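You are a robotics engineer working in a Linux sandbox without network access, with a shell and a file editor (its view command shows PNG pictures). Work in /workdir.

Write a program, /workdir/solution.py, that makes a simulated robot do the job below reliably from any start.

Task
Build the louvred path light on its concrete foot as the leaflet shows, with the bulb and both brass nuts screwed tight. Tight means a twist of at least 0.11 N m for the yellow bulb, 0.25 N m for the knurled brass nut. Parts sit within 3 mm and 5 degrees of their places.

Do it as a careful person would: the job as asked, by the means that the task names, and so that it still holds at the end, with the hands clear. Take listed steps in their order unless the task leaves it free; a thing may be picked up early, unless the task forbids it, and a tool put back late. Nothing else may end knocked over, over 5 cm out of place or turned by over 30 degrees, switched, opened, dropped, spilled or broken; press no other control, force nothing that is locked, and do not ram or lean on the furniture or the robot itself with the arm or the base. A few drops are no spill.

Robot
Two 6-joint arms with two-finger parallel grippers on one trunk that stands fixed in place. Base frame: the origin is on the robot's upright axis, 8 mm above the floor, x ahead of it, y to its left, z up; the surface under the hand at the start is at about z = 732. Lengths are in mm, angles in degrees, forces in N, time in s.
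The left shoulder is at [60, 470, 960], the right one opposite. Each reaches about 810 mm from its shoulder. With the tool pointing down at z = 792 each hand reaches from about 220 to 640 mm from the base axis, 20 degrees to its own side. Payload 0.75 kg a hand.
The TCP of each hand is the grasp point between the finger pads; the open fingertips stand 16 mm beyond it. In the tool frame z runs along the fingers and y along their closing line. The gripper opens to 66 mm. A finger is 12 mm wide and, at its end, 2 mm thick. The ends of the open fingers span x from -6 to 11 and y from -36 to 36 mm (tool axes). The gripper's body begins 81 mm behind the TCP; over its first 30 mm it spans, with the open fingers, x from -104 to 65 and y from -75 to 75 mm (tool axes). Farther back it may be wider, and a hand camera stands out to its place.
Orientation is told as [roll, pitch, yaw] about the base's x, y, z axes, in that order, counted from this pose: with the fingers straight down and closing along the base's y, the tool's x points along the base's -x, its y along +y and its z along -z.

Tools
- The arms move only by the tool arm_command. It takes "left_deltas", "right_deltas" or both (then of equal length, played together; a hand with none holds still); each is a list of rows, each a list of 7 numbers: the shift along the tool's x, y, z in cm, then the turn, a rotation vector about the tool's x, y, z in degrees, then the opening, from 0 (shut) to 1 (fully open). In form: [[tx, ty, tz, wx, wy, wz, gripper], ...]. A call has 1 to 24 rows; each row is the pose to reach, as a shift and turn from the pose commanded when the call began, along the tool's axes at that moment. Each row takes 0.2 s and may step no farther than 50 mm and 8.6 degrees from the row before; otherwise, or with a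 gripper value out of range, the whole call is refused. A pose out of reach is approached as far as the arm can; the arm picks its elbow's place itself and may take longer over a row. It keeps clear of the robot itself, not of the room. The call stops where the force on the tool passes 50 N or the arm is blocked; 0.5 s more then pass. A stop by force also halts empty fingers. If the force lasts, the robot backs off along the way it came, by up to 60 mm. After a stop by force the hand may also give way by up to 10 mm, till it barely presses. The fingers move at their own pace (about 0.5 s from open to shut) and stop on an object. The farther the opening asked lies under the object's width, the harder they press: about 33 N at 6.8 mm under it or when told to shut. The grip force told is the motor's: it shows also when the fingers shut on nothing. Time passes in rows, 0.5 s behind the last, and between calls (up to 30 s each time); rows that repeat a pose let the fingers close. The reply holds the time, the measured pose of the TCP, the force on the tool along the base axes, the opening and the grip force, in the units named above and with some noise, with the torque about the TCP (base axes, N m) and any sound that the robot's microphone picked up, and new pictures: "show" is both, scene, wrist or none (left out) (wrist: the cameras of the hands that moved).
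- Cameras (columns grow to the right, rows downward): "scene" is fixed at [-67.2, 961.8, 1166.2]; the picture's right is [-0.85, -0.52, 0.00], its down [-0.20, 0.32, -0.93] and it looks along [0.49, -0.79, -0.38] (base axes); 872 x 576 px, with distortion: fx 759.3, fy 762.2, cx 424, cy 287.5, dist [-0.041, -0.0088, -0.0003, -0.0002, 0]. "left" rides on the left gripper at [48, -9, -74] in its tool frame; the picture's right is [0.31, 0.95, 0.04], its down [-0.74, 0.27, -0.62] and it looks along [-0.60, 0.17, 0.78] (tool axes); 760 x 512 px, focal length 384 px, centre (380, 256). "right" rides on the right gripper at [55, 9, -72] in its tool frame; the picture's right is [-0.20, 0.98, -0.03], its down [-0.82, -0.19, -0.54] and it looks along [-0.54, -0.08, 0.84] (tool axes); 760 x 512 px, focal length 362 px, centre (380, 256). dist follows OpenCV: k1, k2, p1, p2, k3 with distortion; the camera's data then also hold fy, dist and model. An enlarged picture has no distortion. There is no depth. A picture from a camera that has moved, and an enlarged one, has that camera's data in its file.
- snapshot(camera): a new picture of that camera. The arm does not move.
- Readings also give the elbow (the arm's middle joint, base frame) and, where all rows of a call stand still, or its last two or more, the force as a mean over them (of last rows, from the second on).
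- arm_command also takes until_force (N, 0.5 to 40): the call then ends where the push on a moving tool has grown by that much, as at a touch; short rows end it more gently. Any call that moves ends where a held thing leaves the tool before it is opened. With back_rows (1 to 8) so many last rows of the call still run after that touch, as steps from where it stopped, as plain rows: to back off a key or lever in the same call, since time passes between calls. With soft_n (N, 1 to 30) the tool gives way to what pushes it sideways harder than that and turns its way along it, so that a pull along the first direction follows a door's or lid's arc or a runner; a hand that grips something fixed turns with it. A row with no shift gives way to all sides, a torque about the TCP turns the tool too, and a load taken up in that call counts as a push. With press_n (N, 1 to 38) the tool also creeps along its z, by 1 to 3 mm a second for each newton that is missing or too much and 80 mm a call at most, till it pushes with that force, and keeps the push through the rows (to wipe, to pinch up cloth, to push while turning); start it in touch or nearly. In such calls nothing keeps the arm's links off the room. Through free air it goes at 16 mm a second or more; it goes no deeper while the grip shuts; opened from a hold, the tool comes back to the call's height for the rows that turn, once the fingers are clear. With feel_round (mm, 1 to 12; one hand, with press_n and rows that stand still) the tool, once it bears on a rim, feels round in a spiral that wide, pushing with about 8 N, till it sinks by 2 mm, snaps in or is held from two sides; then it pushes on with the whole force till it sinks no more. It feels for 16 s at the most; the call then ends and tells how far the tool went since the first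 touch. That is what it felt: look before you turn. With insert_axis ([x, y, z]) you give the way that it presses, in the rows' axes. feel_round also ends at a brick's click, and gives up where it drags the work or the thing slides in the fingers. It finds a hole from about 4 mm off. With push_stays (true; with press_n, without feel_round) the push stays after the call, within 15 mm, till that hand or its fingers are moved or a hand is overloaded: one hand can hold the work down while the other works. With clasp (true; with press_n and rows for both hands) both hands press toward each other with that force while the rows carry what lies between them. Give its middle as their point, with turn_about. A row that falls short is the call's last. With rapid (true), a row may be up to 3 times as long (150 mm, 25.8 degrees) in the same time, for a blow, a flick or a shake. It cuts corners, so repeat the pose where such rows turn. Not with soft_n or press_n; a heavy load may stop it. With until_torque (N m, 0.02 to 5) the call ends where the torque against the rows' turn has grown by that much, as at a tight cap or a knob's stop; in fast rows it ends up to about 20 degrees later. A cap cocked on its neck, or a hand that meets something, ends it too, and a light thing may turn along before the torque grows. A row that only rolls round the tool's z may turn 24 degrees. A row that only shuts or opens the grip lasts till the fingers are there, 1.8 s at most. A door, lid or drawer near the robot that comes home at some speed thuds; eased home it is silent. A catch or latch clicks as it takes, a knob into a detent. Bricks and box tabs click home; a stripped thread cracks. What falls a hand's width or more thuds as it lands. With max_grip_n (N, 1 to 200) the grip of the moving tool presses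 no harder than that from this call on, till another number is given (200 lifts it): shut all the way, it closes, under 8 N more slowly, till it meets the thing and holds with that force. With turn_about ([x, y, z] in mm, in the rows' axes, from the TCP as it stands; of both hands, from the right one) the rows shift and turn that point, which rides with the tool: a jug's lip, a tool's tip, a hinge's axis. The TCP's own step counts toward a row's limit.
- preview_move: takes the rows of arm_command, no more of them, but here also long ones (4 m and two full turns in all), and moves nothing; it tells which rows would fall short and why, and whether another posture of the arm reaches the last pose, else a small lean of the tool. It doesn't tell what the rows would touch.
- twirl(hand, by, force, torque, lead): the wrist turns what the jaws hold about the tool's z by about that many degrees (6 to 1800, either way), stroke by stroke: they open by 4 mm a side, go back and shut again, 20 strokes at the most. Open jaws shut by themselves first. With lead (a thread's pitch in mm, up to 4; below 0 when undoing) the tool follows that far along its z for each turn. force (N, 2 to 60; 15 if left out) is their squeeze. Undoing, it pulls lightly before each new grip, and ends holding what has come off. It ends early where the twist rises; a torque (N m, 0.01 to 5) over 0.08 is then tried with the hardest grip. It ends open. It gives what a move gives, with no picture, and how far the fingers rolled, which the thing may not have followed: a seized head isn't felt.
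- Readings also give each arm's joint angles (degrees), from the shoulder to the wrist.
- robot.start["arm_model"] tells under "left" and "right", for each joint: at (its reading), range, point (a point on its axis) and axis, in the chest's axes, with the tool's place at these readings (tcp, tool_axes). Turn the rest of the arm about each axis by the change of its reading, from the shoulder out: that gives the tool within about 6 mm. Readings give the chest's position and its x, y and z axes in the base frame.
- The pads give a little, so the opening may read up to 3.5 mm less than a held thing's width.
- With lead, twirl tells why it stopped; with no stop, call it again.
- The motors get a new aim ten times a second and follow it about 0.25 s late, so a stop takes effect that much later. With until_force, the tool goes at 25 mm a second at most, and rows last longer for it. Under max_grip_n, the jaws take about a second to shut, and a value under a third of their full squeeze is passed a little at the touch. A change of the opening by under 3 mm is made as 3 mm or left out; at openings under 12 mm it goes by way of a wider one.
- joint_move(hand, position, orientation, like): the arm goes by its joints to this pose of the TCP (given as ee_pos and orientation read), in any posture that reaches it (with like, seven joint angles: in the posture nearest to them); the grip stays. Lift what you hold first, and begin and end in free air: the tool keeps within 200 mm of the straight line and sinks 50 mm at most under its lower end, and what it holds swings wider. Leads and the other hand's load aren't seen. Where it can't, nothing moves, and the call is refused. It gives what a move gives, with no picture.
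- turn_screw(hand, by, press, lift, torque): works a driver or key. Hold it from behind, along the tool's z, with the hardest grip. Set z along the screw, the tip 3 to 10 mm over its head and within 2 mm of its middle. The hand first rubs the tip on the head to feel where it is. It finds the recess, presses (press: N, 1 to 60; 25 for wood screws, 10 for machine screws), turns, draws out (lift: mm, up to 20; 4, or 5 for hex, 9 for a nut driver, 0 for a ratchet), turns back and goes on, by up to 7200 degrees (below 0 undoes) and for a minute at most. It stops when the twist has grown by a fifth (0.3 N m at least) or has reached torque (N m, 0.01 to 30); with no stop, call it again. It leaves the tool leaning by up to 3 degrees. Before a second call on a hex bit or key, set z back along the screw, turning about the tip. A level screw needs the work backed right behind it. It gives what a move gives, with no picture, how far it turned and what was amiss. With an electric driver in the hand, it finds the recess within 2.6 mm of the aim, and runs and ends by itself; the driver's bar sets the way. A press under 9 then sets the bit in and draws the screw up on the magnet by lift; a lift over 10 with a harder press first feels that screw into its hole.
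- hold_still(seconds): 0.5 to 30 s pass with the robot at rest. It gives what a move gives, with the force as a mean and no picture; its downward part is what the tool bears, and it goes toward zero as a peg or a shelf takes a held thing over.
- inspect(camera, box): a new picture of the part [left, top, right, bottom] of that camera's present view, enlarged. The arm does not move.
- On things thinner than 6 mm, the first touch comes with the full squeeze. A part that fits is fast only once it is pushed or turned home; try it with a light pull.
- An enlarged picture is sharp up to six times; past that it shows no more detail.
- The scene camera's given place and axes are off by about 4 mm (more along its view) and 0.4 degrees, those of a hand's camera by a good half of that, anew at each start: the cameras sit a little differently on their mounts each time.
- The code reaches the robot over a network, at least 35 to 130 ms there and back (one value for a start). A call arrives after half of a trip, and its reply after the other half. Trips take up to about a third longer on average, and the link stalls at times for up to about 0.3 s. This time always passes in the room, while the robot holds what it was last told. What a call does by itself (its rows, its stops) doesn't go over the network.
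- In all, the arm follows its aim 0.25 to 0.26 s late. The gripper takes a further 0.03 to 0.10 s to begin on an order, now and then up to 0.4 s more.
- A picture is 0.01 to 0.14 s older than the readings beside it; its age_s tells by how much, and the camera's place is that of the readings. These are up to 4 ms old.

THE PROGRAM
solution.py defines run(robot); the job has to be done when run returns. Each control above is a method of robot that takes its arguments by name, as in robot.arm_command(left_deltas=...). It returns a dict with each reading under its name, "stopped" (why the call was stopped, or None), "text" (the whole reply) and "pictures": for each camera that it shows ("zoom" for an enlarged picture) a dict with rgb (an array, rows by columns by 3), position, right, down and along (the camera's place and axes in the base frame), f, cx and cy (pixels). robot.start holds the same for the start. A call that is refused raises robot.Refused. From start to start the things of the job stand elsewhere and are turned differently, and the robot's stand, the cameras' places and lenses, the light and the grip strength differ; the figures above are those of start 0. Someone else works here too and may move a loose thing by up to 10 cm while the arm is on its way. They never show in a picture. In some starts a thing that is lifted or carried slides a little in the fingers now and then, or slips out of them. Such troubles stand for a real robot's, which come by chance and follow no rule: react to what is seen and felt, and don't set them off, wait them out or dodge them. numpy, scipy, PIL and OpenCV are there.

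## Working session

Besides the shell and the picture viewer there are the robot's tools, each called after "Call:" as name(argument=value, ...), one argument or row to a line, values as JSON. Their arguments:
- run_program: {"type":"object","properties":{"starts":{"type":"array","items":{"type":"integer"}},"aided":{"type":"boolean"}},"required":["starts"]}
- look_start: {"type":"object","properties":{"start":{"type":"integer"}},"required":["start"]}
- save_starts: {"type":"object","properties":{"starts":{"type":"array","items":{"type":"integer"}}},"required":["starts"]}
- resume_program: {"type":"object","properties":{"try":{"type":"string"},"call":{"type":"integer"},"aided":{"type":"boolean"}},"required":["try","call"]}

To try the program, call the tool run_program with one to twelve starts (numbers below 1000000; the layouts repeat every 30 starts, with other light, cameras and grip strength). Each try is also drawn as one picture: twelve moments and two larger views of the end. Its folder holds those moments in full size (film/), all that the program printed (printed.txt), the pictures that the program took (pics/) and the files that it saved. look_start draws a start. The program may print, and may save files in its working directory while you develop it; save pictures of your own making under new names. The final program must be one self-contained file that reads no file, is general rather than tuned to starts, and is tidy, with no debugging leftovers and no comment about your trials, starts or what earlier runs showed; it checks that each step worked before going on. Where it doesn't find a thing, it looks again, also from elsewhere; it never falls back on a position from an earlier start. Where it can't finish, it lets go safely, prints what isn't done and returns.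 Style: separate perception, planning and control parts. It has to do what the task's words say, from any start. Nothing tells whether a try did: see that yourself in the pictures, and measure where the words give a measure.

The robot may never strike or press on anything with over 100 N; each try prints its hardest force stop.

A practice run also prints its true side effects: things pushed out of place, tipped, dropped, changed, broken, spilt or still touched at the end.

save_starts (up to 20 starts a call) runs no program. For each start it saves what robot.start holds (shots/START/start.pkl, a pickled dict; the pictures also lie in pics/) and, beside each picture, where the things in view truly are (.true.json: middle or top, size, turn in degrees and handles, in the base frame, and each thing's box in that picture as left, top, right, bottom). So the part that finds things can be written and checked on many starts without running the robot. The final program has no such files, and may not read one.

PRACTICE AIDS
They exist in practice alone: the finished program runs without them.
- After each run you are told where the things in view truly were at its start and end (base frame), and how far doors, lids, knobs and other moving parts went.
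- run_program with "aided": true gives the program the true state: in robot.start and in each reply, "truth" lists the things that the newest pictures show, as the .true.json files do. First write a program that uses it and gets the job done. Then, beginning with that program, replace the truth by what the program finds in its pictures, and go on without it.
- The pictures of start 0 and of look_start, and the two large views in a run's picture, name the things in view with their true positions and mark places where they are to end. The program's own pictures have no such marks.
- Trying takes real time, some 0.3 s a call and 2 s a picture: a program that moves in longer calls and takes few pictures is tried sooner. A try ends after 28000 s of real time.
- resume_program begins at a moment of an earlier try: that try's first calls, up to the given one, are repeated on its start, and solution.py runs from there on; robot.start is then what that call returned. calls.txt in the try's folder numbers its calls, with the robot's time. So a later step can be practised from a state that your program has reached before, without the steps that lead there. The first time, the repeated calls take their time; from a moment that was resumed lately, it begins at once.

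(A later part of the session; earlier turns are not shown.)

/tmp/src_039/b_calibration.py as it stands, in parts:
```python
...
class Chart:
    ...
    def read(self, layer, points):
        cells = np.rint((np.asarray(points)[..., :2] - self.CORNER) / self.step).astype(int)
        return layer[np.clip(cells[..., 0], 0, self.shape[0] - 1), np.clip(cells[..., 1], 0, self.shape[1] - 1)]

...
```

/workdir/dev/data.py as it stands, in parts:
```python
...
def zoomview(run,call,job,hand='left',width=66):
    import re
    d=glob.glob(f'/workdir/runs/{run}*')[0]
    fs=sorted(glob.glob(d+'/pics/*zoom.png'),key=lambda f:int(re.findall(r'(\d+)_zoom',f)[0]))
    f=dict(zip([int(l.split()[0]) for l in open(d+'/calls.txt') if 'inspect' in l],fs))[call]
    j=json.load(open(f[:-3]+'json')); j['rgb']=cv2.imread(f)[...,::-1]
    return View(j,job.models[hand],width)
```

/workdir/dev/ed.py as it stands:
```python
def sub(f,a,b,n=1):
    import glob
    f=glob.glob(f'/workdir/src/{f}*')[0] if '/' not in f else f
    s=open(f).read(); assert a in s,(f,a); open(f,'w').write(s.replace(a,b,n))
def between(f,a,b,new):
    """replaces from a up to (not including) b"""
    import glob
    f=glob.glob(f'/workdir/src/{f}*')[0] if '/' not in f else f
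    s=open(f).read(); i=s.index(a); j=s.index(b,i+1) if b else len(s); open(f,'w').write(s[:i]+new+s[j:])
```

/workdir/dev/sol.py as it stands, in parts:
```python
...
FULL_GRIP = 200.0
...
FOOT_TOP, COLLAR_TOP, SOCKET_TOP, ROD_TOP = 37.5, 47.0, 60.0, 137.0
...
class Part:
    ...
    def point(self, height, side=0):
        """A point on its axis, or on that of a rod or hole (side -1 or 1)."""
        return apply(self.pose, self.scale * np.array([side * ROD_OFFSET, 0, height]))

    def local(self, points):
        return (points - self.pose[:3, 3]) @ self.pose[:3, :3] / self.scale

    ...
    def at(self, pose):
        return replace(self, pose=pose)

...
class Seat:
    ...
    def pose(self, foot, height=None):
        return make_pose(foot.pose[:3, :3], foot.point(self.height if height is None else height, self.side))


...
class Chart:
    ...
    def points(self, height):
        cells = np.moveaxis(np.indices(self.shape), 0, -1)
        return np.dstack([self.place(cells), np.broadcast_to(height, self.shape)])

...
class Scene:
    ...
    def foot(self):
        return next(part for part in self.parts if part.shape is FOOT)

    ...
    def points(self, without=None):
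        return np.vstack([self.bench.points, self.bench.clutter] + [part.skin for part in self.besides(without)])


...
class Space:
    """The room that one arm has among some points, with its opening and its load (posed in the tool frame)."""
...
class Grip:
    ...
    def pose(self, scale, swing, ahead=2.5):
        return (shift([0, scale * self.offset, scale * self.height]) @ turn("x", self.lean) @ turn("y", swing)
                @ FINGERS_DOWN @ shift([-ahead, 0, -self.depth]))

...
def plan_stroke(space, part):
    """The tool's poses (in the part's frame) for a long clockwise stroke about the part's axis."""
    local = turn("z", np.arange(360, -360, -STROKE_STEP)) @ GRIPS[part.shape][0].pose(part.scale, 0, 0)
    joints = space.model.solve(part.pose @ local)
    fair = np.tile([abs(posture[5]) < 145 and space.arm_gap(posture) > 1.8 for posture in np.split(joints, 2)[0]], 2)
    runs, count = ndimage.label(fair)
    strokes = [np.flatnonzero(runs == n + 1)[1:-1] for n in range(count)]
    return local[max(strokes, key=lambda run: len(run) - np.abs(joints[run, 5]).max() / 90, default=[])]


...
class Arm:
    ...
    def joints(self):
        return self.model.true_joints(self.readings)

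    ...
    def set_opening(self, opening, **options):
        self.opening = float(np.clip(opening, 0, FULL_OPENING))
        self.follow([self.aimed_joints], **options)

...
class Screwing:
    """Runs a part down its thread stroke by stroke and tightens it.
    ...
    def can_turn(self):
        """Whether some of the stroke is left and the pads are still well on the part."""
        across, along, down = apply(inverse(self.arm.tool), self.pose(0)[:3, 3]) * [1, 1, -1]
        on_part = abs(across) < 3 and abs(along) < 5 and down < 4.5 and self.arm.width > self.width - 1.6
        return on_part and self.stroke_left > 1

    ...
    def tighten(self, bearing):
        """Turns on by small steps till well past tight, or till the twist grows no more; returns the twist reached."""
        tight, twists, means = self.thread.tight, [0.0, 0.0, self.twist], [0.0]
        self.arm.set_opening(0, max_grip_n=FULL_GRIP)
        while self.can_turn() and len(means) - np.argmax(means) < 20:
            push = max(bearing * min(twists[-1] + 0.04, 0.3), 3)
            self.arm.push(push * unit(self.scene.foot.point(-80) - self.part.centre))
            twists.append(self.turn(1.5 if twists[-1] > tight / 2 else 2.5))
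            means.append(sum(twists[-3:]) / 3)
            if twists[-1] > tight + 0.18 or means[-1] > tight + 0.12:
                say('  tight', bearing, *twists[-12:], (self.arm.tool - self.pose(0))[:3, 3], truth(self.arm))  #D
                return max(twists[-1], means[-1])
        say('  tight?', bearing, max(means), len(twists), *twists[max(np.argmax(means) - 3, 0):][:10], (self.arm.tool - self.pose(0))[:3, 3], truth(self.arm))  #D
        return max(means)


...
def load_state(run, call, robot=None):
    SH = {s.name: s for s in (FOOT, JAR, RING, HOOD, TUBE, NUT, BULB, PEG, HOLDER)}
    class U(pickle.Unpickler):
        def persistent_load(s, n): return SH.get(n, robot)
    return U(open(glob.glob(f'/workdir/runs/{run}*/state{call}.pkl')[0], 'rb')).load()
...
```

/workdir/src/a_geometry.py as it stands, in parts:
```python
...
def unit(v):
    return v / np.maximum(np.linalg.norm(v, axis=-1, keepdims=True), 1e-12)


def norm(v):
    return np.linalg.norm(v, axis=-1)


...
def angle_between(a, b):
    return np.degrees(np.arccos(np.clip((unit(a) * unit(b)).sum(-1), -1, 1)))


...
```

Call:
run_program(
  starts=[13,15,16,18,34,40,31],
)

```text
start 13: the program ran to its end; ended at 1450 s after 1304 calls; force stops 0; side effects: none; picture: runs/053_start13/film.png
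truly, at the start (base frame, mm): concrete lamp foot middle [472.0, 186.0, 820.0], turned -70.0 degrees; tinted lamp jar middle [684.0, 176.0, 766.0], turned 90.0 degrees; white spacer tube middle [482.0, -119.0, 764.0], turned 0.0 degrees; white spacer tube middle [341.0, -28.0, 764.0], turned -98.0 degrees; green louvre ring middle [364.0, 421.0, 758.0], turned 77.0 degrees; white spacer tube middle [293.0, 200.0, 764.0], turned -74.0 degrees; white spacer tube middle [597.0, 269.0, 745.0], turned 92.0 degrees; green louvre ring middle [571.0, 471.0, 758.0], turned 78.0 degrees; white spacer tube middle [548.0, 330.0, 764.0], turned -145.0 degrees; white spacer tube middle [305.0, 1.0, 764.0], turned -81.0 degrees; black lamp hood middle [522.0, -4.0, 772.0], turned -76.0 degrees; yellow bulb middle [354.0, 73.0, 767.0], turned 179.0 degrees; knurled brass nut middle [316.0, -161.0, 748.0], turned 176.0 degrees; knurled brass nut middle [386.0, -70.0, 757.0], turned -11.0 degrees; path light board middle [435.0, 203.0, 750.0], turned -88.0 degrees
truly, at the end (base frame, mm): concrete lamp foot middle [412.0, 229.0, 820.0], turned -76.0 degrees; tinted lamp jar middle [412.0, 229.0, 832.0], turned -28.0 degrees; white spacer tube middle [400.0, 273.0, 865.0], turned -83.0 degrees; green louvre ring middle [412.0, 229.0, 811.0], turned -77.0 degrees; white spacer tube middle [401.0, 272.0, 802.0], turned 91.0 degrees; white spacer tube middle [401.0, 272.0, 834.0], turned 140.0 degrees; green louvre ring middle [411.0, 228.0, 842.0], turned 104.0 degrees; white spacer tube middle [423.0, 186.0, 802.0], turned 63.0 degrees; black lamp hood middle [411.0, 228.0, 888.0], turned -75.0 degrees; knurled brass nut middle [423.0, 187.0, 890.0], turned -72.0 degrees;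 knurled brass nut middle [401.0, 272.0, 890.0], turned -18.0 degrees; black lamp holder middle [513.0, 693.0, 767.0], turned -63.0 degrees; path light board middle [434.0, 202.0, 750.0], turned -88.0 degrees; four-hole block middle [532.0, 742.0, 747.0], turned -63.0 degrees
The path light is built; the bulb and both nuts are tight.

start 15: the program ran to its end; ended at 692 s after 358 calls; force stops 0; side effects: none; picture: runs/053_start15/film.png
truly, at the start (base frame, mm): concrete lamp foot middle [438.0, -48.0, 823.0], turned -85.0 degrees; tinted lamp jar middle [547.0, 118.0, 797.0], turned -138.0 degrees; white spacer tube middle [285.0, -303.0, 768.0], turned -104.0 degrees; white spacer tube middle [427.0, -338.0, 768.0], turned 128.0 degrees; green louvre ring middle [373.0, 246.0, 763.0], turned 125.0 degrees; white spacer tube middle [288.0, -102.0, 768.0], turned -49.0 degrees; white spacer tube middle [335.0, -228.0, 768.0], turned -37.0 degrees; green louvre ring middle [586.0, 274.0, 761.0], turned 131.0 degrees; white spacer tube middle [543.0, -100.0, 768.0], turned 143.0 degrees; white spacer tube middle [234.0, -306.0, 768.0], turned 106.0 degrees; black lamp hood middle [458.0, -247.0, 777.0], turned -37.0 degrees; yellow bulb middle [463.0, 60.0, 771.0], turned 141.0 degrees; knurled brass nut middle [290.0, -193.0, 762.0], turned -92.0 degrees; knurled brass nut middle [325.0, -293.0, 762.0], turned 147.0 degrees; black lamp holder middle [610.0, 526.0, 771.0], turned -133.0 degrees; black lamp holder middle [656.0, 575.0, 771.0], turned -133.0 degrees
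truly, at the end (base frame, mm): concrete lamp foot middle [438.0, 132.0, 823.0], turned -84.0 degrees; tinted lamp jar middle [547.0, 119.0, 797.0], turned -138.0 degrees; white spacer tube middle [285.0, -302.0, 768.0], turned -104.0 degrees; white spacer tube middle [427.0, -337.0, 768.0], turned 128.0 degrees; green louvre ring middle [373.0, 247.0, 763.0], turned 125.0 degrees; white spacer tube middle [288.0, -101.0, 768.0], turned -49.0 degrees; white spacer tube middle [335.0, -227.0, 768.0], turned -37.0 degrees; green louvre ring middle [586.0, 275.0, 761.0], turned 131.0 degrees; white spacer tube middle [543.0, -99.0, 768.0], turned 143.0 degrees; white spacer tube middle [234.0, -305.0, 768.0], turned 106.0 degrees; black lamp hood middle [458.0, -246.0, 777.0], turned -37.0 degrees; yellow bulb middle [438.0, 132.0, 834.0], turned 70.0 degrees; knurled brass nut middle [290.0, -192.0, 762.0], turned -92.0 degrees; knurled brass nut middle [326.0, -292.0, 762.0], turned 147.0 degrees; black lamp holder middle [610.0, 526.0, 771.0], turned -133.0 degrees; amber bulb middle [668.0, 472.0, 774.0], turned -133.0 degrees
Stopped because zero-size array to reduction operation maximum which has no identity. Not done: bulb, jar, tube, tube, ring, tube, tube, ring, tube, tube, hood, nut, nut.

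start 16: the program ran to its end; ended at 1613 s after 1358 calls; force stops 0; side effects: none; picture: runs/053_start16/film.png
truly, at the start (base frame, mm): concrete lamp foot middle [532.0, 203.0, 826.0], turned -89.0 degrees; tinted lamp jar middle [643.0, 254.0, 801.0], turned -60.0 degrees; white spacer tube middle [662.0, -77.0, 771.0], turned -123.0 degrees; white spacer tube middle [631.0, 179.0, 771.0], turned -175.0 degrees; green louvre ring middle [386.0, 445.0, 766.0], turned 29.0 degrees; white spacer tube middle [432.0, -84.0, 771.0], turned -30.0 degrees; white spacer tube middle [412.0, -32.0, 771.0], turned 4.0 degrees; green louvre ring middle [602.0, 427.0, 766.0], turned 85.0 degrees; white spacer tube middle [384.0, 137.0, 771.0], turned -8.0 degrees; white spacer tube middle [452.0, -118.0, 771.0], turned 109.0 degrees; black lamp hood middle [589.0, 29.0, 780.0], turned 95.0 degrees; yellow bulb middle [390.0, 89.0, 774.0], turned -85.0 degrees; knurled brass nut middle [547.0, -176.0, 754.0], turned 26.0 degrees; knurled brass nut middle [539.0, -79.0, 765.0], turned 74.0 degrees; path light board middle [517.0, 179.0, 758.0], turned -81.0 degrees
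truly, at the end (base frame, mm): concrete lamp foot middle [452.0, 321.0, 826.0], turned -101.0 degrees; tinted lamp jar middle [452.0, 322.0, 838.0], turned -126.0 degrees; green louvre ring middle [453.0, 321.0, 817.0], turned 78.0 degrees; white spacer tube middle [444.0, 280.0, 840.0], turned 126.0 degrees; green louvre ring middle [453.0, 321.0, 848.0], turned 78.0 degrees; white spacer tube middle [444.0, 278.0, 809.0], turned -119.0 degrees; white spacer tube middle [444.0, 279.0, 871.0], turned -133.0 degrees; black lamp hood middle [453.0, 321.0, 893.0], turned 78.0 degrees; knurled brass nut middle [461.0, 363.0, 895.0], turned 141.0 degrees; knurled brass nut middle [444.0, 279.0, 895.0], turned -105.0 degrees; black lamp holder middle [586.0, 688.0, 774.0], turned -98.0 degrees; amber bulb middle [665.0, 677.0, 777.0], turned -98.0 degrees; path light board middle [516.0, 179.0, 758.0], turned -81.0 degrees
The path light is built; the bulb and both nuts are tight.

start 18: the program ran to its end; ended at 1494 s after 1350 calls; force stops 0; side effects: none; picture: runs/053_start18/film.png
truly, at the start (base frame, mm): concrete lamp foot middle [488.0, 31.0, 815.0], turned -69.0 degrees; tinted lamp jar middle [355.0, 57.0, 788.0], turned 66.0 degrees; white spacer tube middle [560.0, -102.0, 758.0], turned -142.0 degrees; white spacer tube middle [309.0, -158.0, 747.0], turned 53.0 degrees; green louvre ring middle [378.0, 294.0, 753.0], turned 147.0 degrees; white spacer tube middle [607.0, -79.0, 758.0], turned -83.0 degrees; white spacer tube middle [572.0, 103.0, 758.0], turned -79.0 degrees; green louvre ring middle [552.0, 207.0, 753.0], turned 64.0 degrees; white spacer tube middle [587.0, -4.0, 758.0], turned -147.0 degrees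; white spacer tube middle [364.0, -113.0, 758.0], turned 22.0 degrees; black lamp hood middle [567.0, -234.0, 767.0], turned -26.0 degrees; yellow bulb middle [323.0, 153.0, 762.0], turned 162.0 degrees; knurled brass nut middle [486.0, -63.0, 752.0], turned 152.0 degrees; knurled brass nut middle [427.0, -268.0, 752.0], turned -18.0 degrees; path light board middle [461.0, 42.0, 744.0], turned -86.0 degrees
truly, at the end (base frame, mm): concrete lamp foot middle [425.0, 135.0, 815.0], turned -72.0 degrees; tinted lamp jar middle [425.0, 136.0, 827.0], turned 80.0 degrees; white spacer tube middle [439.0, 92.0, 829.0], turned -128.0 degrees; white spacer tube middle [438.0, 93.0, 861.0], turned 34.0 degrees; green louvre ring middle [425.0, 134.0, 837.0], turned 108.0 degrees; white spacer tube middle [411.0, 178.0, 797.0], turned -142.0 degrees; green louvre ring middle [425.0, 135.0, 806.0], turned 108.0 degrees; white spacer tube middle [438.0, 93.0, 797.0], turned 165.0 degrees; black lamp hood middle [425.0, 135.0, 884.0], turned 107.0 degrees; knurled brass nut middle [412.0, 178.0, 886.0], turned 95.0 degrees; knurled brass nut middle [439.0, 93.0, 886.0], turned 33.0 degrees; black lamp holder middle [533.0, 585.0, 761.0], turned -32.0 degrees; black lamp holder middle [592.0, 548.0, 761.0], turned -32.0 degrees; amber bulb middle [576.0, 654.0, 764.0], turned -32.0 degrees; four-hole block middle [583.0, 599.0, 742.0], turned -32.0 degrees; amber bulb middle [635.0, 617.0, 764.0], turned -32.0 degrees
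The path light is built; the bulb and both nuts are tight.

start 34: the program ran to its end; ended at 1428 s after 1266 calls; force stops 0; side effects: none; picture: runs/053_start34/film.png
truly, at the start (base frame, mm): concrete lamp foot middle [415.0, 195.0, 816.0], turned -91.0 degrees; tinted lamp jar middle [246.0, 323.0, 789.0], turned -116.0 degrees; white spacer tube middle [308.0, -115.0, 747.0], turned -136.0 degrees; white spacer tube middle [235.0, 199.0, 747.0], turned -164.0 degrees; green louvre ring middle [242.0, 489.0, 753.0], turned -148.0 degrees; white spacer tube middle [439.0, -160.0, 747.0], turned -52.0 degrees; white spacer tube middle [306.0, 17.0, 759.0], turned 7.0 degrees; green louvre ring middle [492.0, 487.0, 753.0], turned -50.0 degrees; white spacer tube middle [370.0, -133.0, 759.0], turned -71.0 degrees; white spacer tube middle [265.0, 29.0, 740.0], turned -77.0 degrees; black lamp hood middle [510.0, 74.0, 768.0], turned 123.0 degrees; yellow bulb middle [606.0, 389.0, 750.0], turned -76.0 degrees; knurled brass nut middle [508.0, -96.0, 752.0], turned 87.0 degrees; knurled brass nut middle [419.0, -99.0, 752.0], turned -51.0 degrees; path light board middle [402.0, 199.0, 745.0], turned -77.0 degrees
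truly, at the end (base frame, mm): concrete lamp foot middle [405.0, 199.0, 816.0], turned -93.0 degrees; tinted lamp jar middle [405.0, 199.0, 828.0], turned 136.0 degrees; white spacer tube middle [404.0, 154.0, 798.0], turned 73.0 degrees; green louvre ring middle [405.0, 200.0, 839.0], turned -94.0 degrees; green louvre ring middle [405.0, 200.0, 807.0], turned -93.0 degrees; white spacer tube middle [403.0, 154.0, 862.0], turned 166.0 degrees; white spacer tube middle [403.0, 155.0, 830.0], turned -86.0 degrees; black lamp hood middle [405.0, 200.0, 886.0], turned 86.0 degrees; knurled brass nut middle [407.0, 244.0, 887.0], turned 80.0 degrees; knurled brass nut middle [403.0, 155.0, 887.0], turned 32.0 degrees; black lamp holder middle [379.0, 757.0, 762.0], turned -65.0 degrees; path light board middle [401.0, 199.0, 745.0], turned -77.0 degrees; amber bulb middle [454.0, 792.0, 765.0], turned -65.0 degrees
The path light is built; the bulb and both nuts are tight.

start 40: the program ran to its end; ended at 1366 s after 1294 calls; force stops 0; side effects: none; picture: runs/053_start40/film.png
truly, at the start (base frame, mm): concrete lamp foot middle [481.0, 217.0, 812.0], turned -105.0 degrees; tinted lamp jar middle [491.0, 336.0, 787.0], turned 59.0 degrees; white spacer tube middle [568.0, 302.0, 758.0], turned -20.0 degrees; white spacer tube middle [404.0, 0.0, 758.0], turned -61.0 degrees; green louvre ring middle [337.0, 533.0, 748.0], turned -161.0 degrees; white spacer tube middle [395.0, -33.0, 758.0], turned -146.0 degrees; white spacer tube middle [312.0, -56.0, 747.0], turned 35.0 degrees; green louvre ring middle [603.0, 438.0, 752.0], turned 98.0 degrees; white spacer tube middle [371.0, -17.0, 758.0], turned -87.0 degrees; white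 spacer tube middle [346.0, -139.0, 747.0], turned -163.0 degrees; black lamp hood middle [566.0, -3.0, 766.0], turned 13.0 degrees; yellow bulb middle [339.0, 328.0, 758.0], turned 63.0 degrees; knurled brass nut middle [541.0, -116.0, 751.0], turned -148.0 degrees; knurled brass nut middle [435.0, -91.0, 751.0], turned 159.0 degrees; path light board middle [471.0, 200.0, 744.0], turned -88.0 degrees
truly, at the end (base frame, mm): concrete lamp foot middle [474.0, 222.0, 812.0], turned -117.0 degrees; tinted lamp jar middle [474.0, 223.0, 824.0], turned -1.0 degrees; white spacer tube middle [455.0, 185.0, 795.0], turned 86.0 degrees; green louvre ring middle [474.0, 222.0, 834.0], turned 62.0 degrees; white spacer tube middle [493.0, 260.0, 825.0], turned -146.0 degrees; green louvre ring middle [474.0, 222.0, 803.0], turned 62.0 degrees; black lamp hood middle [475.0, 223.0, 878.0], turned 63.0 degrees; knurled brass nut middle [493.0, 260.0, 880.0], turned 84.0 degrees; knurled brass nut middle [454.0, 185.0, 880.0], turned -21.0 degrees; black lamp holder middle [620.0, 661.0, 761.0], turned -40.0 degrees; path light board middle [470.0, 200.0, 744.0], turned -88.0 degrees
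The path light is built; the bulb and both nuts are tight.

start 31: the program ran to its end; ended at 647 s after 300 calls; force stops 0; side effects: none; picture: runs/053_start31/film.png
truly, at the start (base frame, mm): concrete lamp foot middle [520.0, 225.0, 820.0], turned -86.0 degrees; tinted lamp jar middle [585.0, 323.0, 793.0], turned 17.0 degrees; white spacer tube middle [658.0, 154.0, 763.0], turned -37.0 degrees; white spacer tube middle [350.0, 280.0, 763.0], turned 147.0 degrees; green louvre ring middle [346.0, 454.0, 757.0], turned -66.0 degrees; white spacer tube middle [578.0, -115.0, 763.0], turned 126.0 degrees; white spacer tube middle [436.0, -97.0, 763.0], turned -39.0 degrees; green louvre ring middle [545.0, 486.0, 757.0], turned -27.0 degrees; white spacer tube middle [420.0, -149.0, 763.0], turned -47.0 degrees; white spacer tube middle [541.0, 130.0, 763.0], turned -154.0 degrees; black lamp hood middle [593.0, 5.0, 772.0], turned -18.0 degrees; yellow bulb middle [430.0, 303.0, 766.0], turned -57.0 degrees; knurled brass nut middle [386.0, 103.0, 756.0], turned 163.0 degrees; knurled brass nut middle [488.0, -57.0, 756.0], turned 96.0 degrees; path light board middle [500.0, 203.0, 749.0], turned -82.0 degrees
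truly, at the end (base frame, mm): concrete lamp foot middle [441.0, 190.0, 820.0], turned -81.0 degrees; tinted lamp jar middle [585.0, 323.0, 793.0], turned 17.0 degrees; white spacer tube middle [658.0, 154.0, 763.0], turned -37.0 degrees; white spacer tube middle [350.0, 280.0, 763.0], turned 147.0 degrees; green louvre ring middle [346.0, 454.0, 757.0], turned -66.0 degrees; white spacer tube middle [578.0, -115.0, 763.0], turned 126.0 degrees; white spacer tube middle [436.0, -97.0, 763.0], turned -39.0 degrees; green louvre ring middle [545.0, 486.0, 757.0], turned -27.0 degrees; white spacer tube middle [420.0, -149.0, 763.0], turned -47.0 degrees; white spacer tube middle [541.0, 130.0, 763.0], turned -154.0 degrees; black lamp hood middle [593.0, 5.0, 772.0], turned -18.0 degrees; yellow bulb middle [441.0, 190.0, 830.0], turned 24.0 degrees; knurled brass nut middle [386.0, 103.0, 756.0], turned 163.0 degrees; knurled brass nut middle [488.0, -57.0, 756.0], turned 96.0 degrees; path light board middle [500.0, 203.0, 749.0], turned -82.0 degrees
Stopped because zero-size array to reduction operation maximum which has no identity. Not done: bulb, jar, tube, tube, ring, tube, tube, ring, tube, tube, hood, nut, nut.
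```

```bash
cd /workdir; for s in 15 31; do echo == $s; grep -m1 -B12 -A26 Traceback runs/053_start$s/log.txt | cut -c1-160; done
```

```text
== 15
145   load bulb (-0.0 0.1 -0.1) (-0.2 -0.1 0.7) 0.72 #20
145   lamp (0.0 0.0 0.0) 0.55 217
146    at 71.00 (-0.1 -0.4 0.4) 3.90
147    at 66.00 (-0.1 -0.5 0.8) 2.80
148   load bulb (-0.1 0.1 0.1) (-0.1 -0.5 0.4) 0.71 #21
149    at 62.00 (1.9 0.2 1.3) 1.30
150    at 59.00 (-0.4 1.2 0.0) 1.90
151    at 56.00 (-0.5 0.7 -0.8) 2.80
152    at 51.00 (-1.3 -0.3 -2.3) 7.90
152   reached 53.27 52.00
156 MARK screw
157   seat bulb (0.2 0.5 -0.4) 0.92 0.73 #22
157 TROUBLE Traceback (most recent call last):
  File "/workdir/dev/sol.py", line 2450, in build
    self.advance(seat)
    ~~~~~~~~~~~~^^^^^^
  File "/workdir/dev/sol.py", line 2468, in advance
    self.finish(placed[0], seat)
    ~~~~~~~~~~~^^^^^^^^^^^^^^^^^
  File "/workdir/dev/sol.py", line 2549, in finish
    Screwing(self.hands, self.worker, part).run()
    ~~~~~~~~~~~~~~~~~~~~~~~~~~~~~~~~~~~~~~~~~~~^^
  File "/workdir/dev/sol.py", line 2244, in run
    self.approach()
    ~~~~~~~~~~~~~^^
  File "/workdir/dev/sol.py", line 2268, in approach
    self.stroke = plan_stroke(Space(arm.model, scene.bench, scene.points(part), self.opening),
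                  ~~~~~~~~~~~^^^^^^^^^^^^^^^^^^^^^^^^^^^^^^^^^^^^^^^^^^^^^^^^^^^^^^^^^^^^^^^^^
                              part.at(scene.mounted[part].pose(scene.foot)))
                              ^^^^^^^^^^^^^^^^^^^^^^^^^^^^^^^^^^^^^^^^^^^^^^
  File "/workdir/dev/sol.py", line 1793, in plan_stroke
    return local[max(strokes, key=lambda run: len(run) - np.abs(joints[run, 5]).max() / 90, default=[])]
                 ~~~^^^^^^^^^^^^^^^^^^^^^^^^^^^^^^^^^^^^^^^^^^^^^^^^^^^^^^^^^^^^^^^^^^^^^^^^^^^^^^^^^^^
  File "/workdir/dev/sol.py", line 1793, in <lambda>
    return local[max(strokes, key=lambda run: len(run) - np.abs(joints[run, 5]).max() / 90, default=[])]
                                                         ~~~~~~~~~~~~~~~~~~~~~~~~~~^^
    return umr_maximum(a, axis, None, out, keepdims, initial, where)
ValueError: zero-size array to reduction operation maximum which has no identity
== 31
61   load bulb (-0.1 0.1 0.4) (-0.0 0.1 0.1) 0.70 #7
61   lamp (0.0 -1.0 0.0) 0.60 58
62    at 71.00 (-0.9 0.0 -1.1) 3.30
63    at 66.00 (-0.4 -0.6 -0.4) 2.90
64   load bulb (0.1 -0.0 -0.1) (0.0 0.1 -0.3) 0.75 #8
65    at 62.00 (0.7 -0.1 0.8) 3.30
66    at 59.00 (1.6 0.2 1.8) 3.40
67    at 56.00 (-0.5 -0.0 1.6) 3.20
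68    at 51.00 (-0.7 0.4 -1.1) 7.00
68   reached 52.02 52.00
72 MARK screw
74   seat bulb (0.4 0.6 0.6) 0.08 0.72 #9
74 TROUBLE Traceback (most recent call last):
  File "/workdir/dev/sol.py", line 2450, in build
    self.advance(seat)
    ~~~~~~~~~~~~^^^^^^
  File "/workdir/dev/sol.py", line 2468, in advance
    self.finish(placed[0], seat)
    ~~~~~~~~~~~^^^^^^^^^^^^^^^^^
  File "/workdir/dev/sol.py", line 2549, in finish
    Screwing(self.hands, self.worker, part).run()
    ~~~~~~~~~~~~~~~~~~~~~~~~~~~~~~~~~~~~~~~~~~~^^
  File "/workdir/dev/sol.py", line 2244, in run
    self.approach()
    ~~~~~~~~~~~~~^^
  File "/workdir/dev/sol.py", line 2268, in approach
    self.stroke = plan_stroke(Space(arm.model, scene.bench, scene.points(part), self.opening),
                  ~~~~~~~~~~~^^^^^^^^^^^^^^^^^^^^^^^^^^^^^^^^^^^^^^^^^^^^^^^^^^^^^^^^^^^^^^^^^
                              part.at(scene.mounted[part].pose(scene.foot)))
                              ^^^^^^^^^^^^^^^^^^^^^^^^^^^^^^^^^^^^^^^^^^^^^^
  File "/workdir/dev/sol.py", line 1793, in plan_stroke
    return local[max(strokes, key=lambda run: len(run) - np.abs(joints[run, 5]).max() / 90, default=[])]
                 ~~~^^^^^^^^^^^^^^^^^^^^^^^^^^^^^^^^^^^^^^^^^^^^^^^^^^^^^^^^^^^^^^^^^^^^^^^^^^^^^^^^^^^
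  File "/workdir/dev/sol.py", line 1793, in <lambda>
    return local[max(strokes, key=lambda run: len(run) - np.abs(joints[run, 5]).max() / 90, default=[])]
                                                         ~~~~~~~~~~~~~~~~~~~~~~~~~~^^
    return umr_maximum(a, axis, None, out, keepdims, initial, where)
ValueError: zero-size array to reduction operation maximum which has no identity
```

```bash
cd /workdir && for s in 13 16 18 34 40; do echo s$s; grep -E "tight|TROUBLE|!!" runs/053_start$s/log.txt | cut -c1-150 | sed 's/#[0-9]*//g' | head -24; done
```

```text
s13
49 TROUBLE the bulb is not where it was
278   tight 30 0.00 0.00 0.14 0.14 0.10 0.15 0.13 0.15 0.08 0.10 0.28 0.66 (1.5 1.1 1.0) 
330 TROUBLE the jar did not go onto its seat
954   tight? 30 0.02 23 0.00 0.00 0.09 -0.03 -0.01 0.02 0.03 -0.07 -0.01 -0.08 (1.0 1.3 -1.7) 
1012   tight 30 0.33 0.26 0.29 0.33 0.28 0.23 0.16 0.28 0.33 0.36 0.38 0.39 (0.4 1.9 0.2) 
1291   tight 30 0.10 0.19 0.22 0.21 0.27 0.31 0.25 0.29 0.31 0.38 0.38 0.39 (-0.4 1.5 -1.5) 
s16
55 TROUBLE the bulb is not where it was
270   tight? 30 0.05 25 0.01 -0.01 0.02 0.05 0.03 0.06 0.03 -0.01 0.03 0.03 (-0.9 0.0 -1.7) 
326   tight 30 0.00 0.00 0.25 0.29 0.50 (-0.2 0.5 0.4) 
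1014   tight 30 0.20 0.25 0.34 0.28 0.25 0.30 0.30 0.30 0.35 0.34 0.34 0.43 (-1.5 0.7 -1.7) 
1039   !! stopped in row 11 (right hand): the held thing left the tool; the commanded pose is now the measured one
1039 TROUBLE stopped in row 11 (right hand): the held thing left the tool; the commanded pose is now the measured one
1039 TROUBLE the nut slipped out
1345   tight 30 0.21 0.20 0.24 0.25 0.25 0.27 0.32 0.30 0.33 0.37 0.39 0.42 (-0.8 0.2 -1.7) 
s18
318   tight 30 0.00 0.00 0.54 0.80 (-0.0 -0.0 -0.8) 
1029   tight 30 0.22 0.21 0.24 0.22 0.27 0.24 0.29 0.35 0.36 0.37 0.37 0.44 (0.2 0.9 -1.5) 
1337   tight 30 0.25 0.11 0.27 0.25 0.28 0.26 0.35 0.35 0.32 0.37 0.37 0.39 (0.7 1.1 -1.7) 
s34
236   tight 30 0.00 0.00 0.38 0.52 (-0.4 0.1 1.1) 
262 TROUBLE the jar did not go onto its seat
318 TROUBLE the tube is not where it was
582 TROUBLE the tube did not go onto its seat
731 TROUBLE the hood is not on its seat
984   tight 30 0.28 0.28 0.26 0.29 0.28 0.30 0.32 0.31 0.31 0.40 0.38 0.34 (0.6 2.2 -0.2) 
1253   tight 30 0.21 0.26 0.26 0.29 0.25 0.31 0.28 0.33 0.33 0.36 0.33 0.43 (0.4 0.8 -0.8) 
s40
258   tight 30 0.00 0.00 0.46 0.57 (-0.2 1.2 -0.3) 
933   tight 30 0.20 0.18 0.15 0.18 0.20 0.20 0.27 0.33 0.34 0.37 0.40 0.41 (0.7 3.0 -2.1) 
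1281   tight 30 0.18 0.22 0.26 0.30 0.33 0.32 0.33 0.34 0.33 0.37 0.39 0.40 (-0.2 1.0 -1.7) 
```

```bash
cd /workdir/dev && cat > e1.py <<'E'
from ed import *
sub('f','''    strokes = [np.flatnonzero(runs == n + 1)[1:-1] for n in range(count)]
    return local[max(strokes, key=lambda run: len(run) - np.abs(joints[run, 5]).max() / 90, default=[])]
''','''    strokes = [np.flatnonzero(runs == n + 1) for n in range(count)]
    return local[max(strokes, key=lambda run: len(run) - np.abs(joints[run, 5]).max() / 90, default=[])[1:-1]]
''')
sub('h','''        self.arm.set_opening(0, max_grip_n=FULL_GRIP)
        while self.can_turn() and len''','''        if self.twist > tight + 0.25:
            return self.twist
        self.arm.set_opening(0, max_grip_n=FULL_GRIP)
        while self.can_turn() and len''')
E
python3 e1.py; cd ..; dev/use; cd dev; cat > t1.py <<'E'
from data import *
import re
for f in sorted(glob.glob('/workdir/runs/05[13]*/log.txt')):
    run=f.split('/')[-2]; res=[]
    for c in re.findall(r'(\d+) MARK screw',open(f).read()):
        job=load_state(run,int(c)); sc=job.scene; part=list(sc.mounted)[-1]; S=Screwing(job.hands,job.worker,part)
        st=plan_stroke(Space(job.worker.model,sc.bench,sc.points(part),S.opening),part.at(sc.mounted[part].pose(sc.foot)))
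        res.append((part.shape.name,5*(len(st)-1)))
        if len(res)>3: break
    print(run,res)
E
python3 t1.py; cd ..; dev/lr 053_13 290 360 | cut -c1-140; dev/lr 053_34 246 285 | cut -c1-140
```

```text
051_start12 [('bulb', 70), ('nut', 275), ('nut', 275)]
051_start13 [('bulb', 70)]
051_start14 [('bulb', 70), ('nut', 275), ('nut', 275), ('nut', 275)]
051_start15 []
051_start17 [('bulb', 70), ('bulb', 70), ('nut', 275), ('nut', 275)]
051_start19 [('bulb', 70), ('bulb', 70), ('bulb', 70), ('bulb', 70)]
051_start2 [('bulb', 70)]
053_start13 [('bulb', 70), ('nut', 275), ('nut', 275)]
053_start15 [('bulb', 70), ('bulb', 70), ('bulb', 70), ('bulb', 70)]
053_start16 [('bulb', 70), ('nut', 275), ('nut', 275)]
053_start18 [('bulb', 70), ('nut', 275), ('nut', 275)]
053_start31 [('bulb', 70), ('bulb', 70), ('bulb', 70), ('bulb', 70)]
053_start34 [('bulb', 70), ('nut', 275), ('nut', 275)]
053_start40 [('bulb', 70), ('nut', 275), ('nut', 275)]
290 seat bulb (-0.4 -0.1 0.7) 0.47 0.81 #16
290 MARK jar t 377.40
290 take jar (684.4 173.3 766.1) 6.06 left False
292 look jar (0.4 -0.2 -0.1) 1.11 0.65 #17
298 closed in (0.2 -0.5 0.2)
299 grasped w 54.5 33.1
301 lifted (1.4 1.8 1.8)
302 load jar (0.3 -0.2 -0.3) (0.0 -0.6 0.1) 0.74 #18
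305 load jar (0.0 0.2 0.3) (-0.0 0.3 -0.2) 0.73 #19
310 closed in (0.3 0.3 1.4)
316 look jar (-4.3 -0.3 -0.7) 0.89 0.69 #20
316 take jar (484.6 369.0 776.1) 1.26 left True
318 look jar (1.0 -1.0 0.3) 0.85 0.68 #21
323 closed in (0.3 0.1 -0.1)
324 grasped w 55.1 33.4
326 lifted (-0.0 0.1 0.7)
327 load jar (1.2 -0.2 -1.7) (-0.1 -0.1 0.2) 0.70 #22
330 load jar (-0.4 -0.2 0.4) (0.1 -0.1 -0.2) 0.73 #23
330 lamp (-1.0 5.0 0.0) 0.31 118
330 TROUBLE the jar did not go onto its seat
332 load jar (3.2 0.5 2.5) (0.1 2.2 -0.4) 0.61 #24
337 closed in (0.0 1.1 -0.4)
343 look jar (-0.3 -2.0 0.6) 0.62 0.76 #25
343 station (0.0 0.0 0.0) []
347 foot (-0.0 0.1 -0.3) (-0.0 0.0 0.0) 0.80 0.78 0.82 #26 #27
347 take jar (488.6 367.4 794.3) 0.26 left True
349 look jar (-0.1 -1.4 -0.1) 0.49 0.63 #28
354 closed in (-0.4 0.4 -0.7)
355 grasped w 54.5 32.6
357 lifted (0.9 0.0 1.2)
358 load jar (-0.1 -0.1 -1.1) (-0.3 -0.2 -0.0) 0.64 #29
360 load jar (-0.2 -0.3 0.1) (0.8 -0.1 0.0) 0.74 #30
360 lamp (0.0 0.0 0.0) 0.46 578
247 foot (-0.1 0.3 0.4) (-0.2 0.2 -1.8) 0.78 0.78 0.78 #8 #9
248 seat bulb (-0.4 -0.0 0.3) 0.52 0.77 #10
248 MARK jar t 275.50
248 take jar (245.6 323.8 789.5) 0.41 left True
250 look jar (-1.0 1.3 -0.6) 0.10 0.68 #11
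255 closed in (0.4 -0.1 -0.2)
256 grasped w 55.6 31.3
258 lifted (0.8 -0.2 1.6)
259 load jar (1.4 0.0 -0.7) (0.0 1.0 0.0) 0.71 #12
262 load jar (0.3 0.0 0.0) (0.0 0.5 0.0) 0.70 #13
262 lamp (0.0 0.0 0.0) 0.17 543
262 TROUBLE the jar did not go onto its seat
265 load jar (0.0 -0.0 -0.0) (-0.0 0.1 -0.0) 0.72 #14
270 closed in (-0.3 0.1 1.4)
276 look jar (3.0 0.1 0.2) 0.39 0.65 #15
276 station (0.0 0.0 0.0) []
280 foot (0.2 -0.0 0.0) (-0.0 -0.0 -0.0) 0.78 0.79 0.78 #16 #17
280 take jar (364.2 373.0 789.5) 0.34 left True
282 look jar (-0.2 -0.3 -0.2) 0.52 0.61 #18
```

```bash
cd /workdir; dev/lr 053_34 565 600 | cut -c1-140;  dev/lr 053_34 700 757 | cut -c1-140
```

```text
565 lifted (0.0 0.2 -0.0)
566 load tube (0.3 0.4 -0.2) (-0.2 -0.2 0.4) 0.78 #70
569 load tube (-0.1 -0.0 0.3) (0.1 0.2 -0.1) 0.81 #71
574 rod 19 (1.7 -5.1 -4.3) 0.77 #72 #73
575 at 150.00 (-0.8 -0.0 -1.2) 0.80
576 at 145.00 (0.6 0.4 -0.3) 3.40
577 load tube (0.1 0.0 -0.2) (-0.0 -0.2 0.0) 0.78 #74
578 at 141.00 (0.5 0.7 -0.1) 4.10
579 at 138.00 (-0.4 1.3 -3.1) 7.00
580 at 135.00 (-1.4 2.5 -6.2) 11.80
580 reached 141.01 99.50
582 TROUBLE the tube did not go onto its seat
584 load tube (0.1 -0.0 -0.1) (-0.0 -0.1 0.0) 0.75 #75
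589 closed in (0.3 -0.1 0.3)
595 look tube (0.1 -0.9 0.6) 0.31 0.74 #76
595 station (0.0 0.0 0.0) []
599 foot (0.9 -1.0 -1.1) (-0.5 -0.3 -0.5) 0.57 0.51 0.51 #77 #78
599 take tube (453.8 343.5 759.7) 0.32 left True
700 seat tube (0.7 -0.6 2.3) 0.36 0.84 #98
700 MARK hood t 823.10
700 take hood (507.0 72.4 767.8) 0.76 left True
702 look hood (-0.5 0.5 -0.0) 0.25 0.64 #99
707 closed in (1.4 0.3 0.0)
708 grasped w 16.2 31.0
710 lifted (-0.5 -2.0 2.4)
711 load hood (1.7 0.4 -0.8) (-0.2 0.4 -0.2) 0.58 #100
713 load hood (0.1 -0.0 0.1) (1.2 -0.1 1.9) 0.55 #101
714 at 136.00 (-0.3 -0.7 -0.1) 3.70
715 at 131.00 (-0.5 0.0 -0.1) 3.90
716 load hood (0.0 0.0 -0.0) (0.1 -0.0 0.2) 0.55 #102
717 at 127.00 (0.4 -0.4 0.1) 3.30
718 at 124.00 (0.2 -0.0 0.8) 2.90
719 at 121.00 (-0.3 0.3 -1.2) 4.50
720 at 118.00 (-0.5 0.5 -1.2) 4.20
721 at 115.00 (-0.6 0.3 -0.7) 2.60
722 at 112.70 (-0.9 0.2 -1.7) 7.80
722 reached 114.33 113.70
727 seat hood (1.8 -0.8 2.3) 0.48 0.53 #103
727 station (0.0 0.0 0.0) []
731 foot (-0.5 -0.3 -1.9) (-0.2 -0.2 0.6) 0.47 0.41 0.49 #104 #105
731 TROUBLE the hood is not on its seat
750 foot (1.0 0.3 1.7) (0.6 0.0 -1.2) 0.50 0.52 0.47 #106 #107
750 on guide 0.57
750 station (0.0 0.0 0.0) []
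755 foot (-0.1 -0.0 0.2) (-0.0 0.0 -0.4) 0.60 0.52 0.56 #108 #109
756 seat hood (0.5 0.2 0.1) 0.63 0.64 #110
756 MARK nut t 910.80
756 take nut (414.2 -100.0 752.1) 2.11 left True
```

```bash
cd /workdir; dev/sn 053_34 13 72 73 74; cp dev/m.png dev/m1.png; dev/sn 053_13 23 24 30 31; python3 -c "
import cv2,numpy as np
cv2.imwrite('dev/m.png',np.vstack([cv2.imread('dev/m1.png'),cv2.imread('dev/m.png')]))"; grep -h " rod " runs/05[13]*/log.txt | sed 's/[()]//g' | awk '{printf "%s,%s,%s:%s  ", $4,$5,$6,$7}' | fold -w 200; echo; grep -E " rod | foot |seat" runs/053_start34/log.txt | cut -c1-100 | sed -n 1,32p
```

```text
-0.1,0.1,0.3:0.70  -0.2,0.3,-0.5:0.76  0.0,-0.2,0.0:0.77  0.1,0.1,1.0:0.80  0.3,-0.4,0.0:0.75  0.6,-1.3,-0.6:0.82  0.3,-0.4,0.4:0.79  -2.1,1.5,-0.1:0.80  -0.2,-0.2,-0.0:0.77  0.1,0.3,0.1:0.56  -0.3,-0
.4,0.1:0.76  0.2,0.3,0.1:0.84  -0.3,-0.8,0.1:0.80  0.9,0.8,-0.3:0.78  0.2,-0.6,0.0:0.81  0.4,-0.0,0.2:0.81  -0.1,0.0,-0.1:0.77  -0.1,-0.0,-0.2:0.78  0.2,0.2,-0.7:0.52  0.1,-0.3,-0.0:0.67  0.3,-0.0,-0.
5:0.75  0.5,0.1,-0.5:0.52  0.1,-0.0,-0.7:0.61  0.2,1.9,-0.5:0.74  0.5,0.2,-0.4:0.75  -0.3,0.3,0.3:0.72  0.1,-0.0,0.0:0.72  -0.1,0.2,-0.0:0.84  0.5,0.1,-0.1:0.77  -0.0,0.6,0.5:0.79  0.5,0.1,0.0:0.79  -
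0.2,1.0,0.8:0.78  -0.2,0.4,-0.1:0.76  0.1,-0.5,-0.9:0.66  0.2,0.7,-0.8:0.89  0.3,-0.7,-0.8:0.80  -0.3,0.1,-0.8:0.74  -0.0,0.2,-0.3:0.65  -0.5,-0.5,-0.7:0.78  -0.2,-0.4,-0.2:0.76  -0.2,-0.6,-0.7:0.77  
0.2,-0.4,-0.5:0.76  -0.7,-0.8,0.3:0.79  3.8,1.3,-0.2:0.70  0.2,-0.2,-1.3:0.79  -0.1,-0.4,-0.6:0.74  0.7,0.3,-0.6:0.80  -0.0,-0.4,-0.7:0.79  0.5,-0.2,0.2:0.73  -0.2,-0.1,-0.6:0.78  0.7,-0.3,-0.7:0.81  
-1.2,0.5,-1.1:0.72  0.0,-0.3,-0.3:0.67  -0.5,-1.1,-0.3:0.83  -1.0,-0.5,0.2:0.73  -0.9,-0.7,0.1:0.72  -0.7,-0.6,-0.1:0.71  -0.8,-0.6,0.4:0.77  -0.8,-0.8,0.2:0.81  3.0,-0.2,-0.1:0.79  0.8,-0.4,-1.6:0.66
  0.2,-1.0,-1.9:0.74  2.0,0.4,-1.1:0.81  0.7,-1.6,-1.1:0.84  1.7,-5.1,-4.3:0.77  2.0,-1.4,0.2:0.77  0.4,-1.6,-0.4:0.76  3.3,-0.6,-0.5:0.71  -0.8,0.1,0.5:0.63  0.3,0.4,-0.0:0.76  -0.2,-0.7,-0.2:0.60  -
0.3,0.3,0.2:0.85  -1.2,-0.7,-0.7:0.74  -0.6,-2.4,-1.8:0.74  -1.2,-0.9,-0.5:0.71  -0.2,-0.7,0.5:0.78  -1.2,0.5,-0.0:0.78  
23   foot (0.5 -0.1 -0.0) (0.2 -0.2 0.7) 0.73 0.75 0.76 #1 #2
49   seat bulb (0.4 0.6 0.7) 0.18 0.76 #7
247   foot (-0.1 0.3 0.4) (-0.2 0.2 -1.8) 0.78 0.78 0.78 #8 #9
248   seat bulb (-0.4 -0.0 0.3) 0.52 0.77 #10
262 TROUBLE the jar did not go onto its seat
280   foot (0.2 -0.0 0.0) (-0.0 -0.0 -0.0) 0.78 0.79 0.78 #16 #17
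312   seat jar (0.2 -0.4 -5.1) 0.39 0.71 #22
314   seat jar (-0.4 0.2 0.0) 0.16 0.63 #23
337   foot (-0.3 -0.0 -0.4) (0.1 -0.0 -0.0) 0.61 0.66 0.59 #26 #27
342   foot (-0.0 -0.1 0.5) (-0.1 -0.0 -0.2) 0.65 0.63 0.68 #28 #29
362   rod 12 (0.8 -0.4 -1.6) 0.66 #33 #34
382   seat tube (0.9 -0.6 1.2) 0.08 0.85 #36
403   rod 16 (0.2 -1.0 -1.9) 0.74 #40 #41
423   seat tube (0.2 -0.9 2.4) 0.24 0.81 #43
450   seat ring (-0.1 -0.4 -0.2) 0.52 0.66 #48
469   rod 24 (2.0 0.4 -1.1) 0.81 #52 #53
488   seat tube (0.6 -0.2 1.2) 1.70 0.35 #55
490   seat tube (1.0 -1.0 0.7) 0.25 0.64 #56
509   rod 18 (0.7 -1.6 -1.1) 0.84 #60 #61
527   seat tube (1.1 -0.9 1.8) 0.31 0.83 #63
554   seat ring (0.7 -0.4 -0.1) 0.33 0.67 #68
574   rod 19 (1.7 -5.1 -4.3) 0.77 #72 #73
582 TROUBLE the tube did not go onto its seat
599   foot (0.9 -1.0 -1.1) (-0.5 -0.3 -0.5) 0.57 0.51 0.51 #77 #78
618   rod 16 (2.0 -1.4 0.2) 0.77 #82 #83
634   seat tube (1.7 -1.2 2.9) 0.11 0.76 #85
636   seat tube (0.6 -0.4 1.9) 0.45 0.82 #86
682   rod 12 (0.4 -1.6 -0.4) 0.76 #94 #95
698   seat tube (0.1 -1.4 2.8) 0.49 0.81 #97
700   seat tube (0.7 -0.6 2.3) 0.36 0.84 #98
727   seat hood (1.8 -0.8 2.3) 0.48 0.53 #103
731   foot (-0.5 -0.3 -1.9) (-0.2 -0.2 0.6) 0.47 0.41 0.49 #104 #105
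```

View /workdir/dev/m.png

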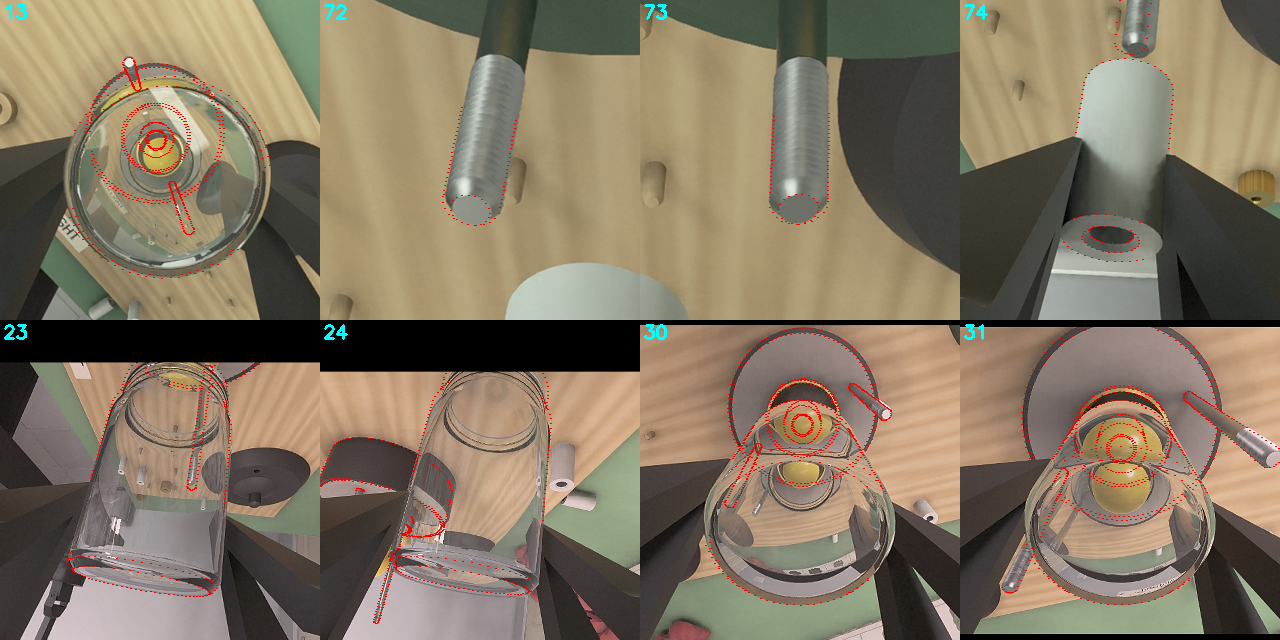

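```bash
cd /workdir/dev && cat > t1.py <<'E'
from data import *
import re
R=[]
for f in sorted(glob.glob('/workdir/runs/05[13]*/log.txt')):
    run=f.split('/')[-2]; job=load_state(run,18)
    for m in re.finditer(r'(\d+) MARK (?:tube|nut)|(\d+)\s+rod \d+ \((.*?)\)',open(f).read()):
        if m[1]: last=int(m[1]); continue
        job=load_state(run,last); c=int(m[2]); p=job.scene.foot.point(ROD_TOP,job.to_do[0].side)
        a,b=[zoomview(run,k,job).eye for k in (c-3,c-1)]; d=np.array(m[3].split(),float)
        R.append((angle_between(a-p,b-p),d@unit(p-(a+b)/2),norm(a-p),run[-2:]+':'+m[2]))
print(*['%.0f/%.1f'%r[:2]+('('+r[3]+')' if abs(r[1])>2 else '') for r in sorted(R)])
E
python3 t1.py
```

```text
6/0.9 6/0.6 8/1.0 8/0.3 13/1.1 13/-0.3 13/0.6 14/0.8 14/-0.3 14/0.5 14/0.3 14/0.2 14/0.2 14/1.3 14/0.6 14/0.3 14/1.7 14/0.1 14/-0.1 14/0.1 14/0.0 14/-0.0 14/0.9 14/0.3 14/0.7 14/0.8 15/0.4 15/-0.7 15/1.7 15/0.6 15/0.6 15/0.3 15/2.9(40:524) 15/1.1 15/-0.8 15/-0.0 15/0.7 15/0.5 15/2.2(34:403) 15/0.4 15/-0.1 15/0.0 15/0.7 15/-0.1 15/1.4 15/0.0 15/0.8 15/1.1 15/1.0 15/0.3 15/0.2 15/6.7(34:574) 16/-0.2 16/0.3 16/-0.2 16/-0.1 16/0.9 16/-0.1 16/0.3 16/0.7 16/-1.0 16/0.7 16/-0.7 16/-1.5 16/0.7 16/1.1 16/1.0 16/0.9 17/1.4 17/-0.5 17/1.3 17/1.3 17/0.2 17/0.4 17/0.5 18/2.1(34:469) 20/1.3
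```

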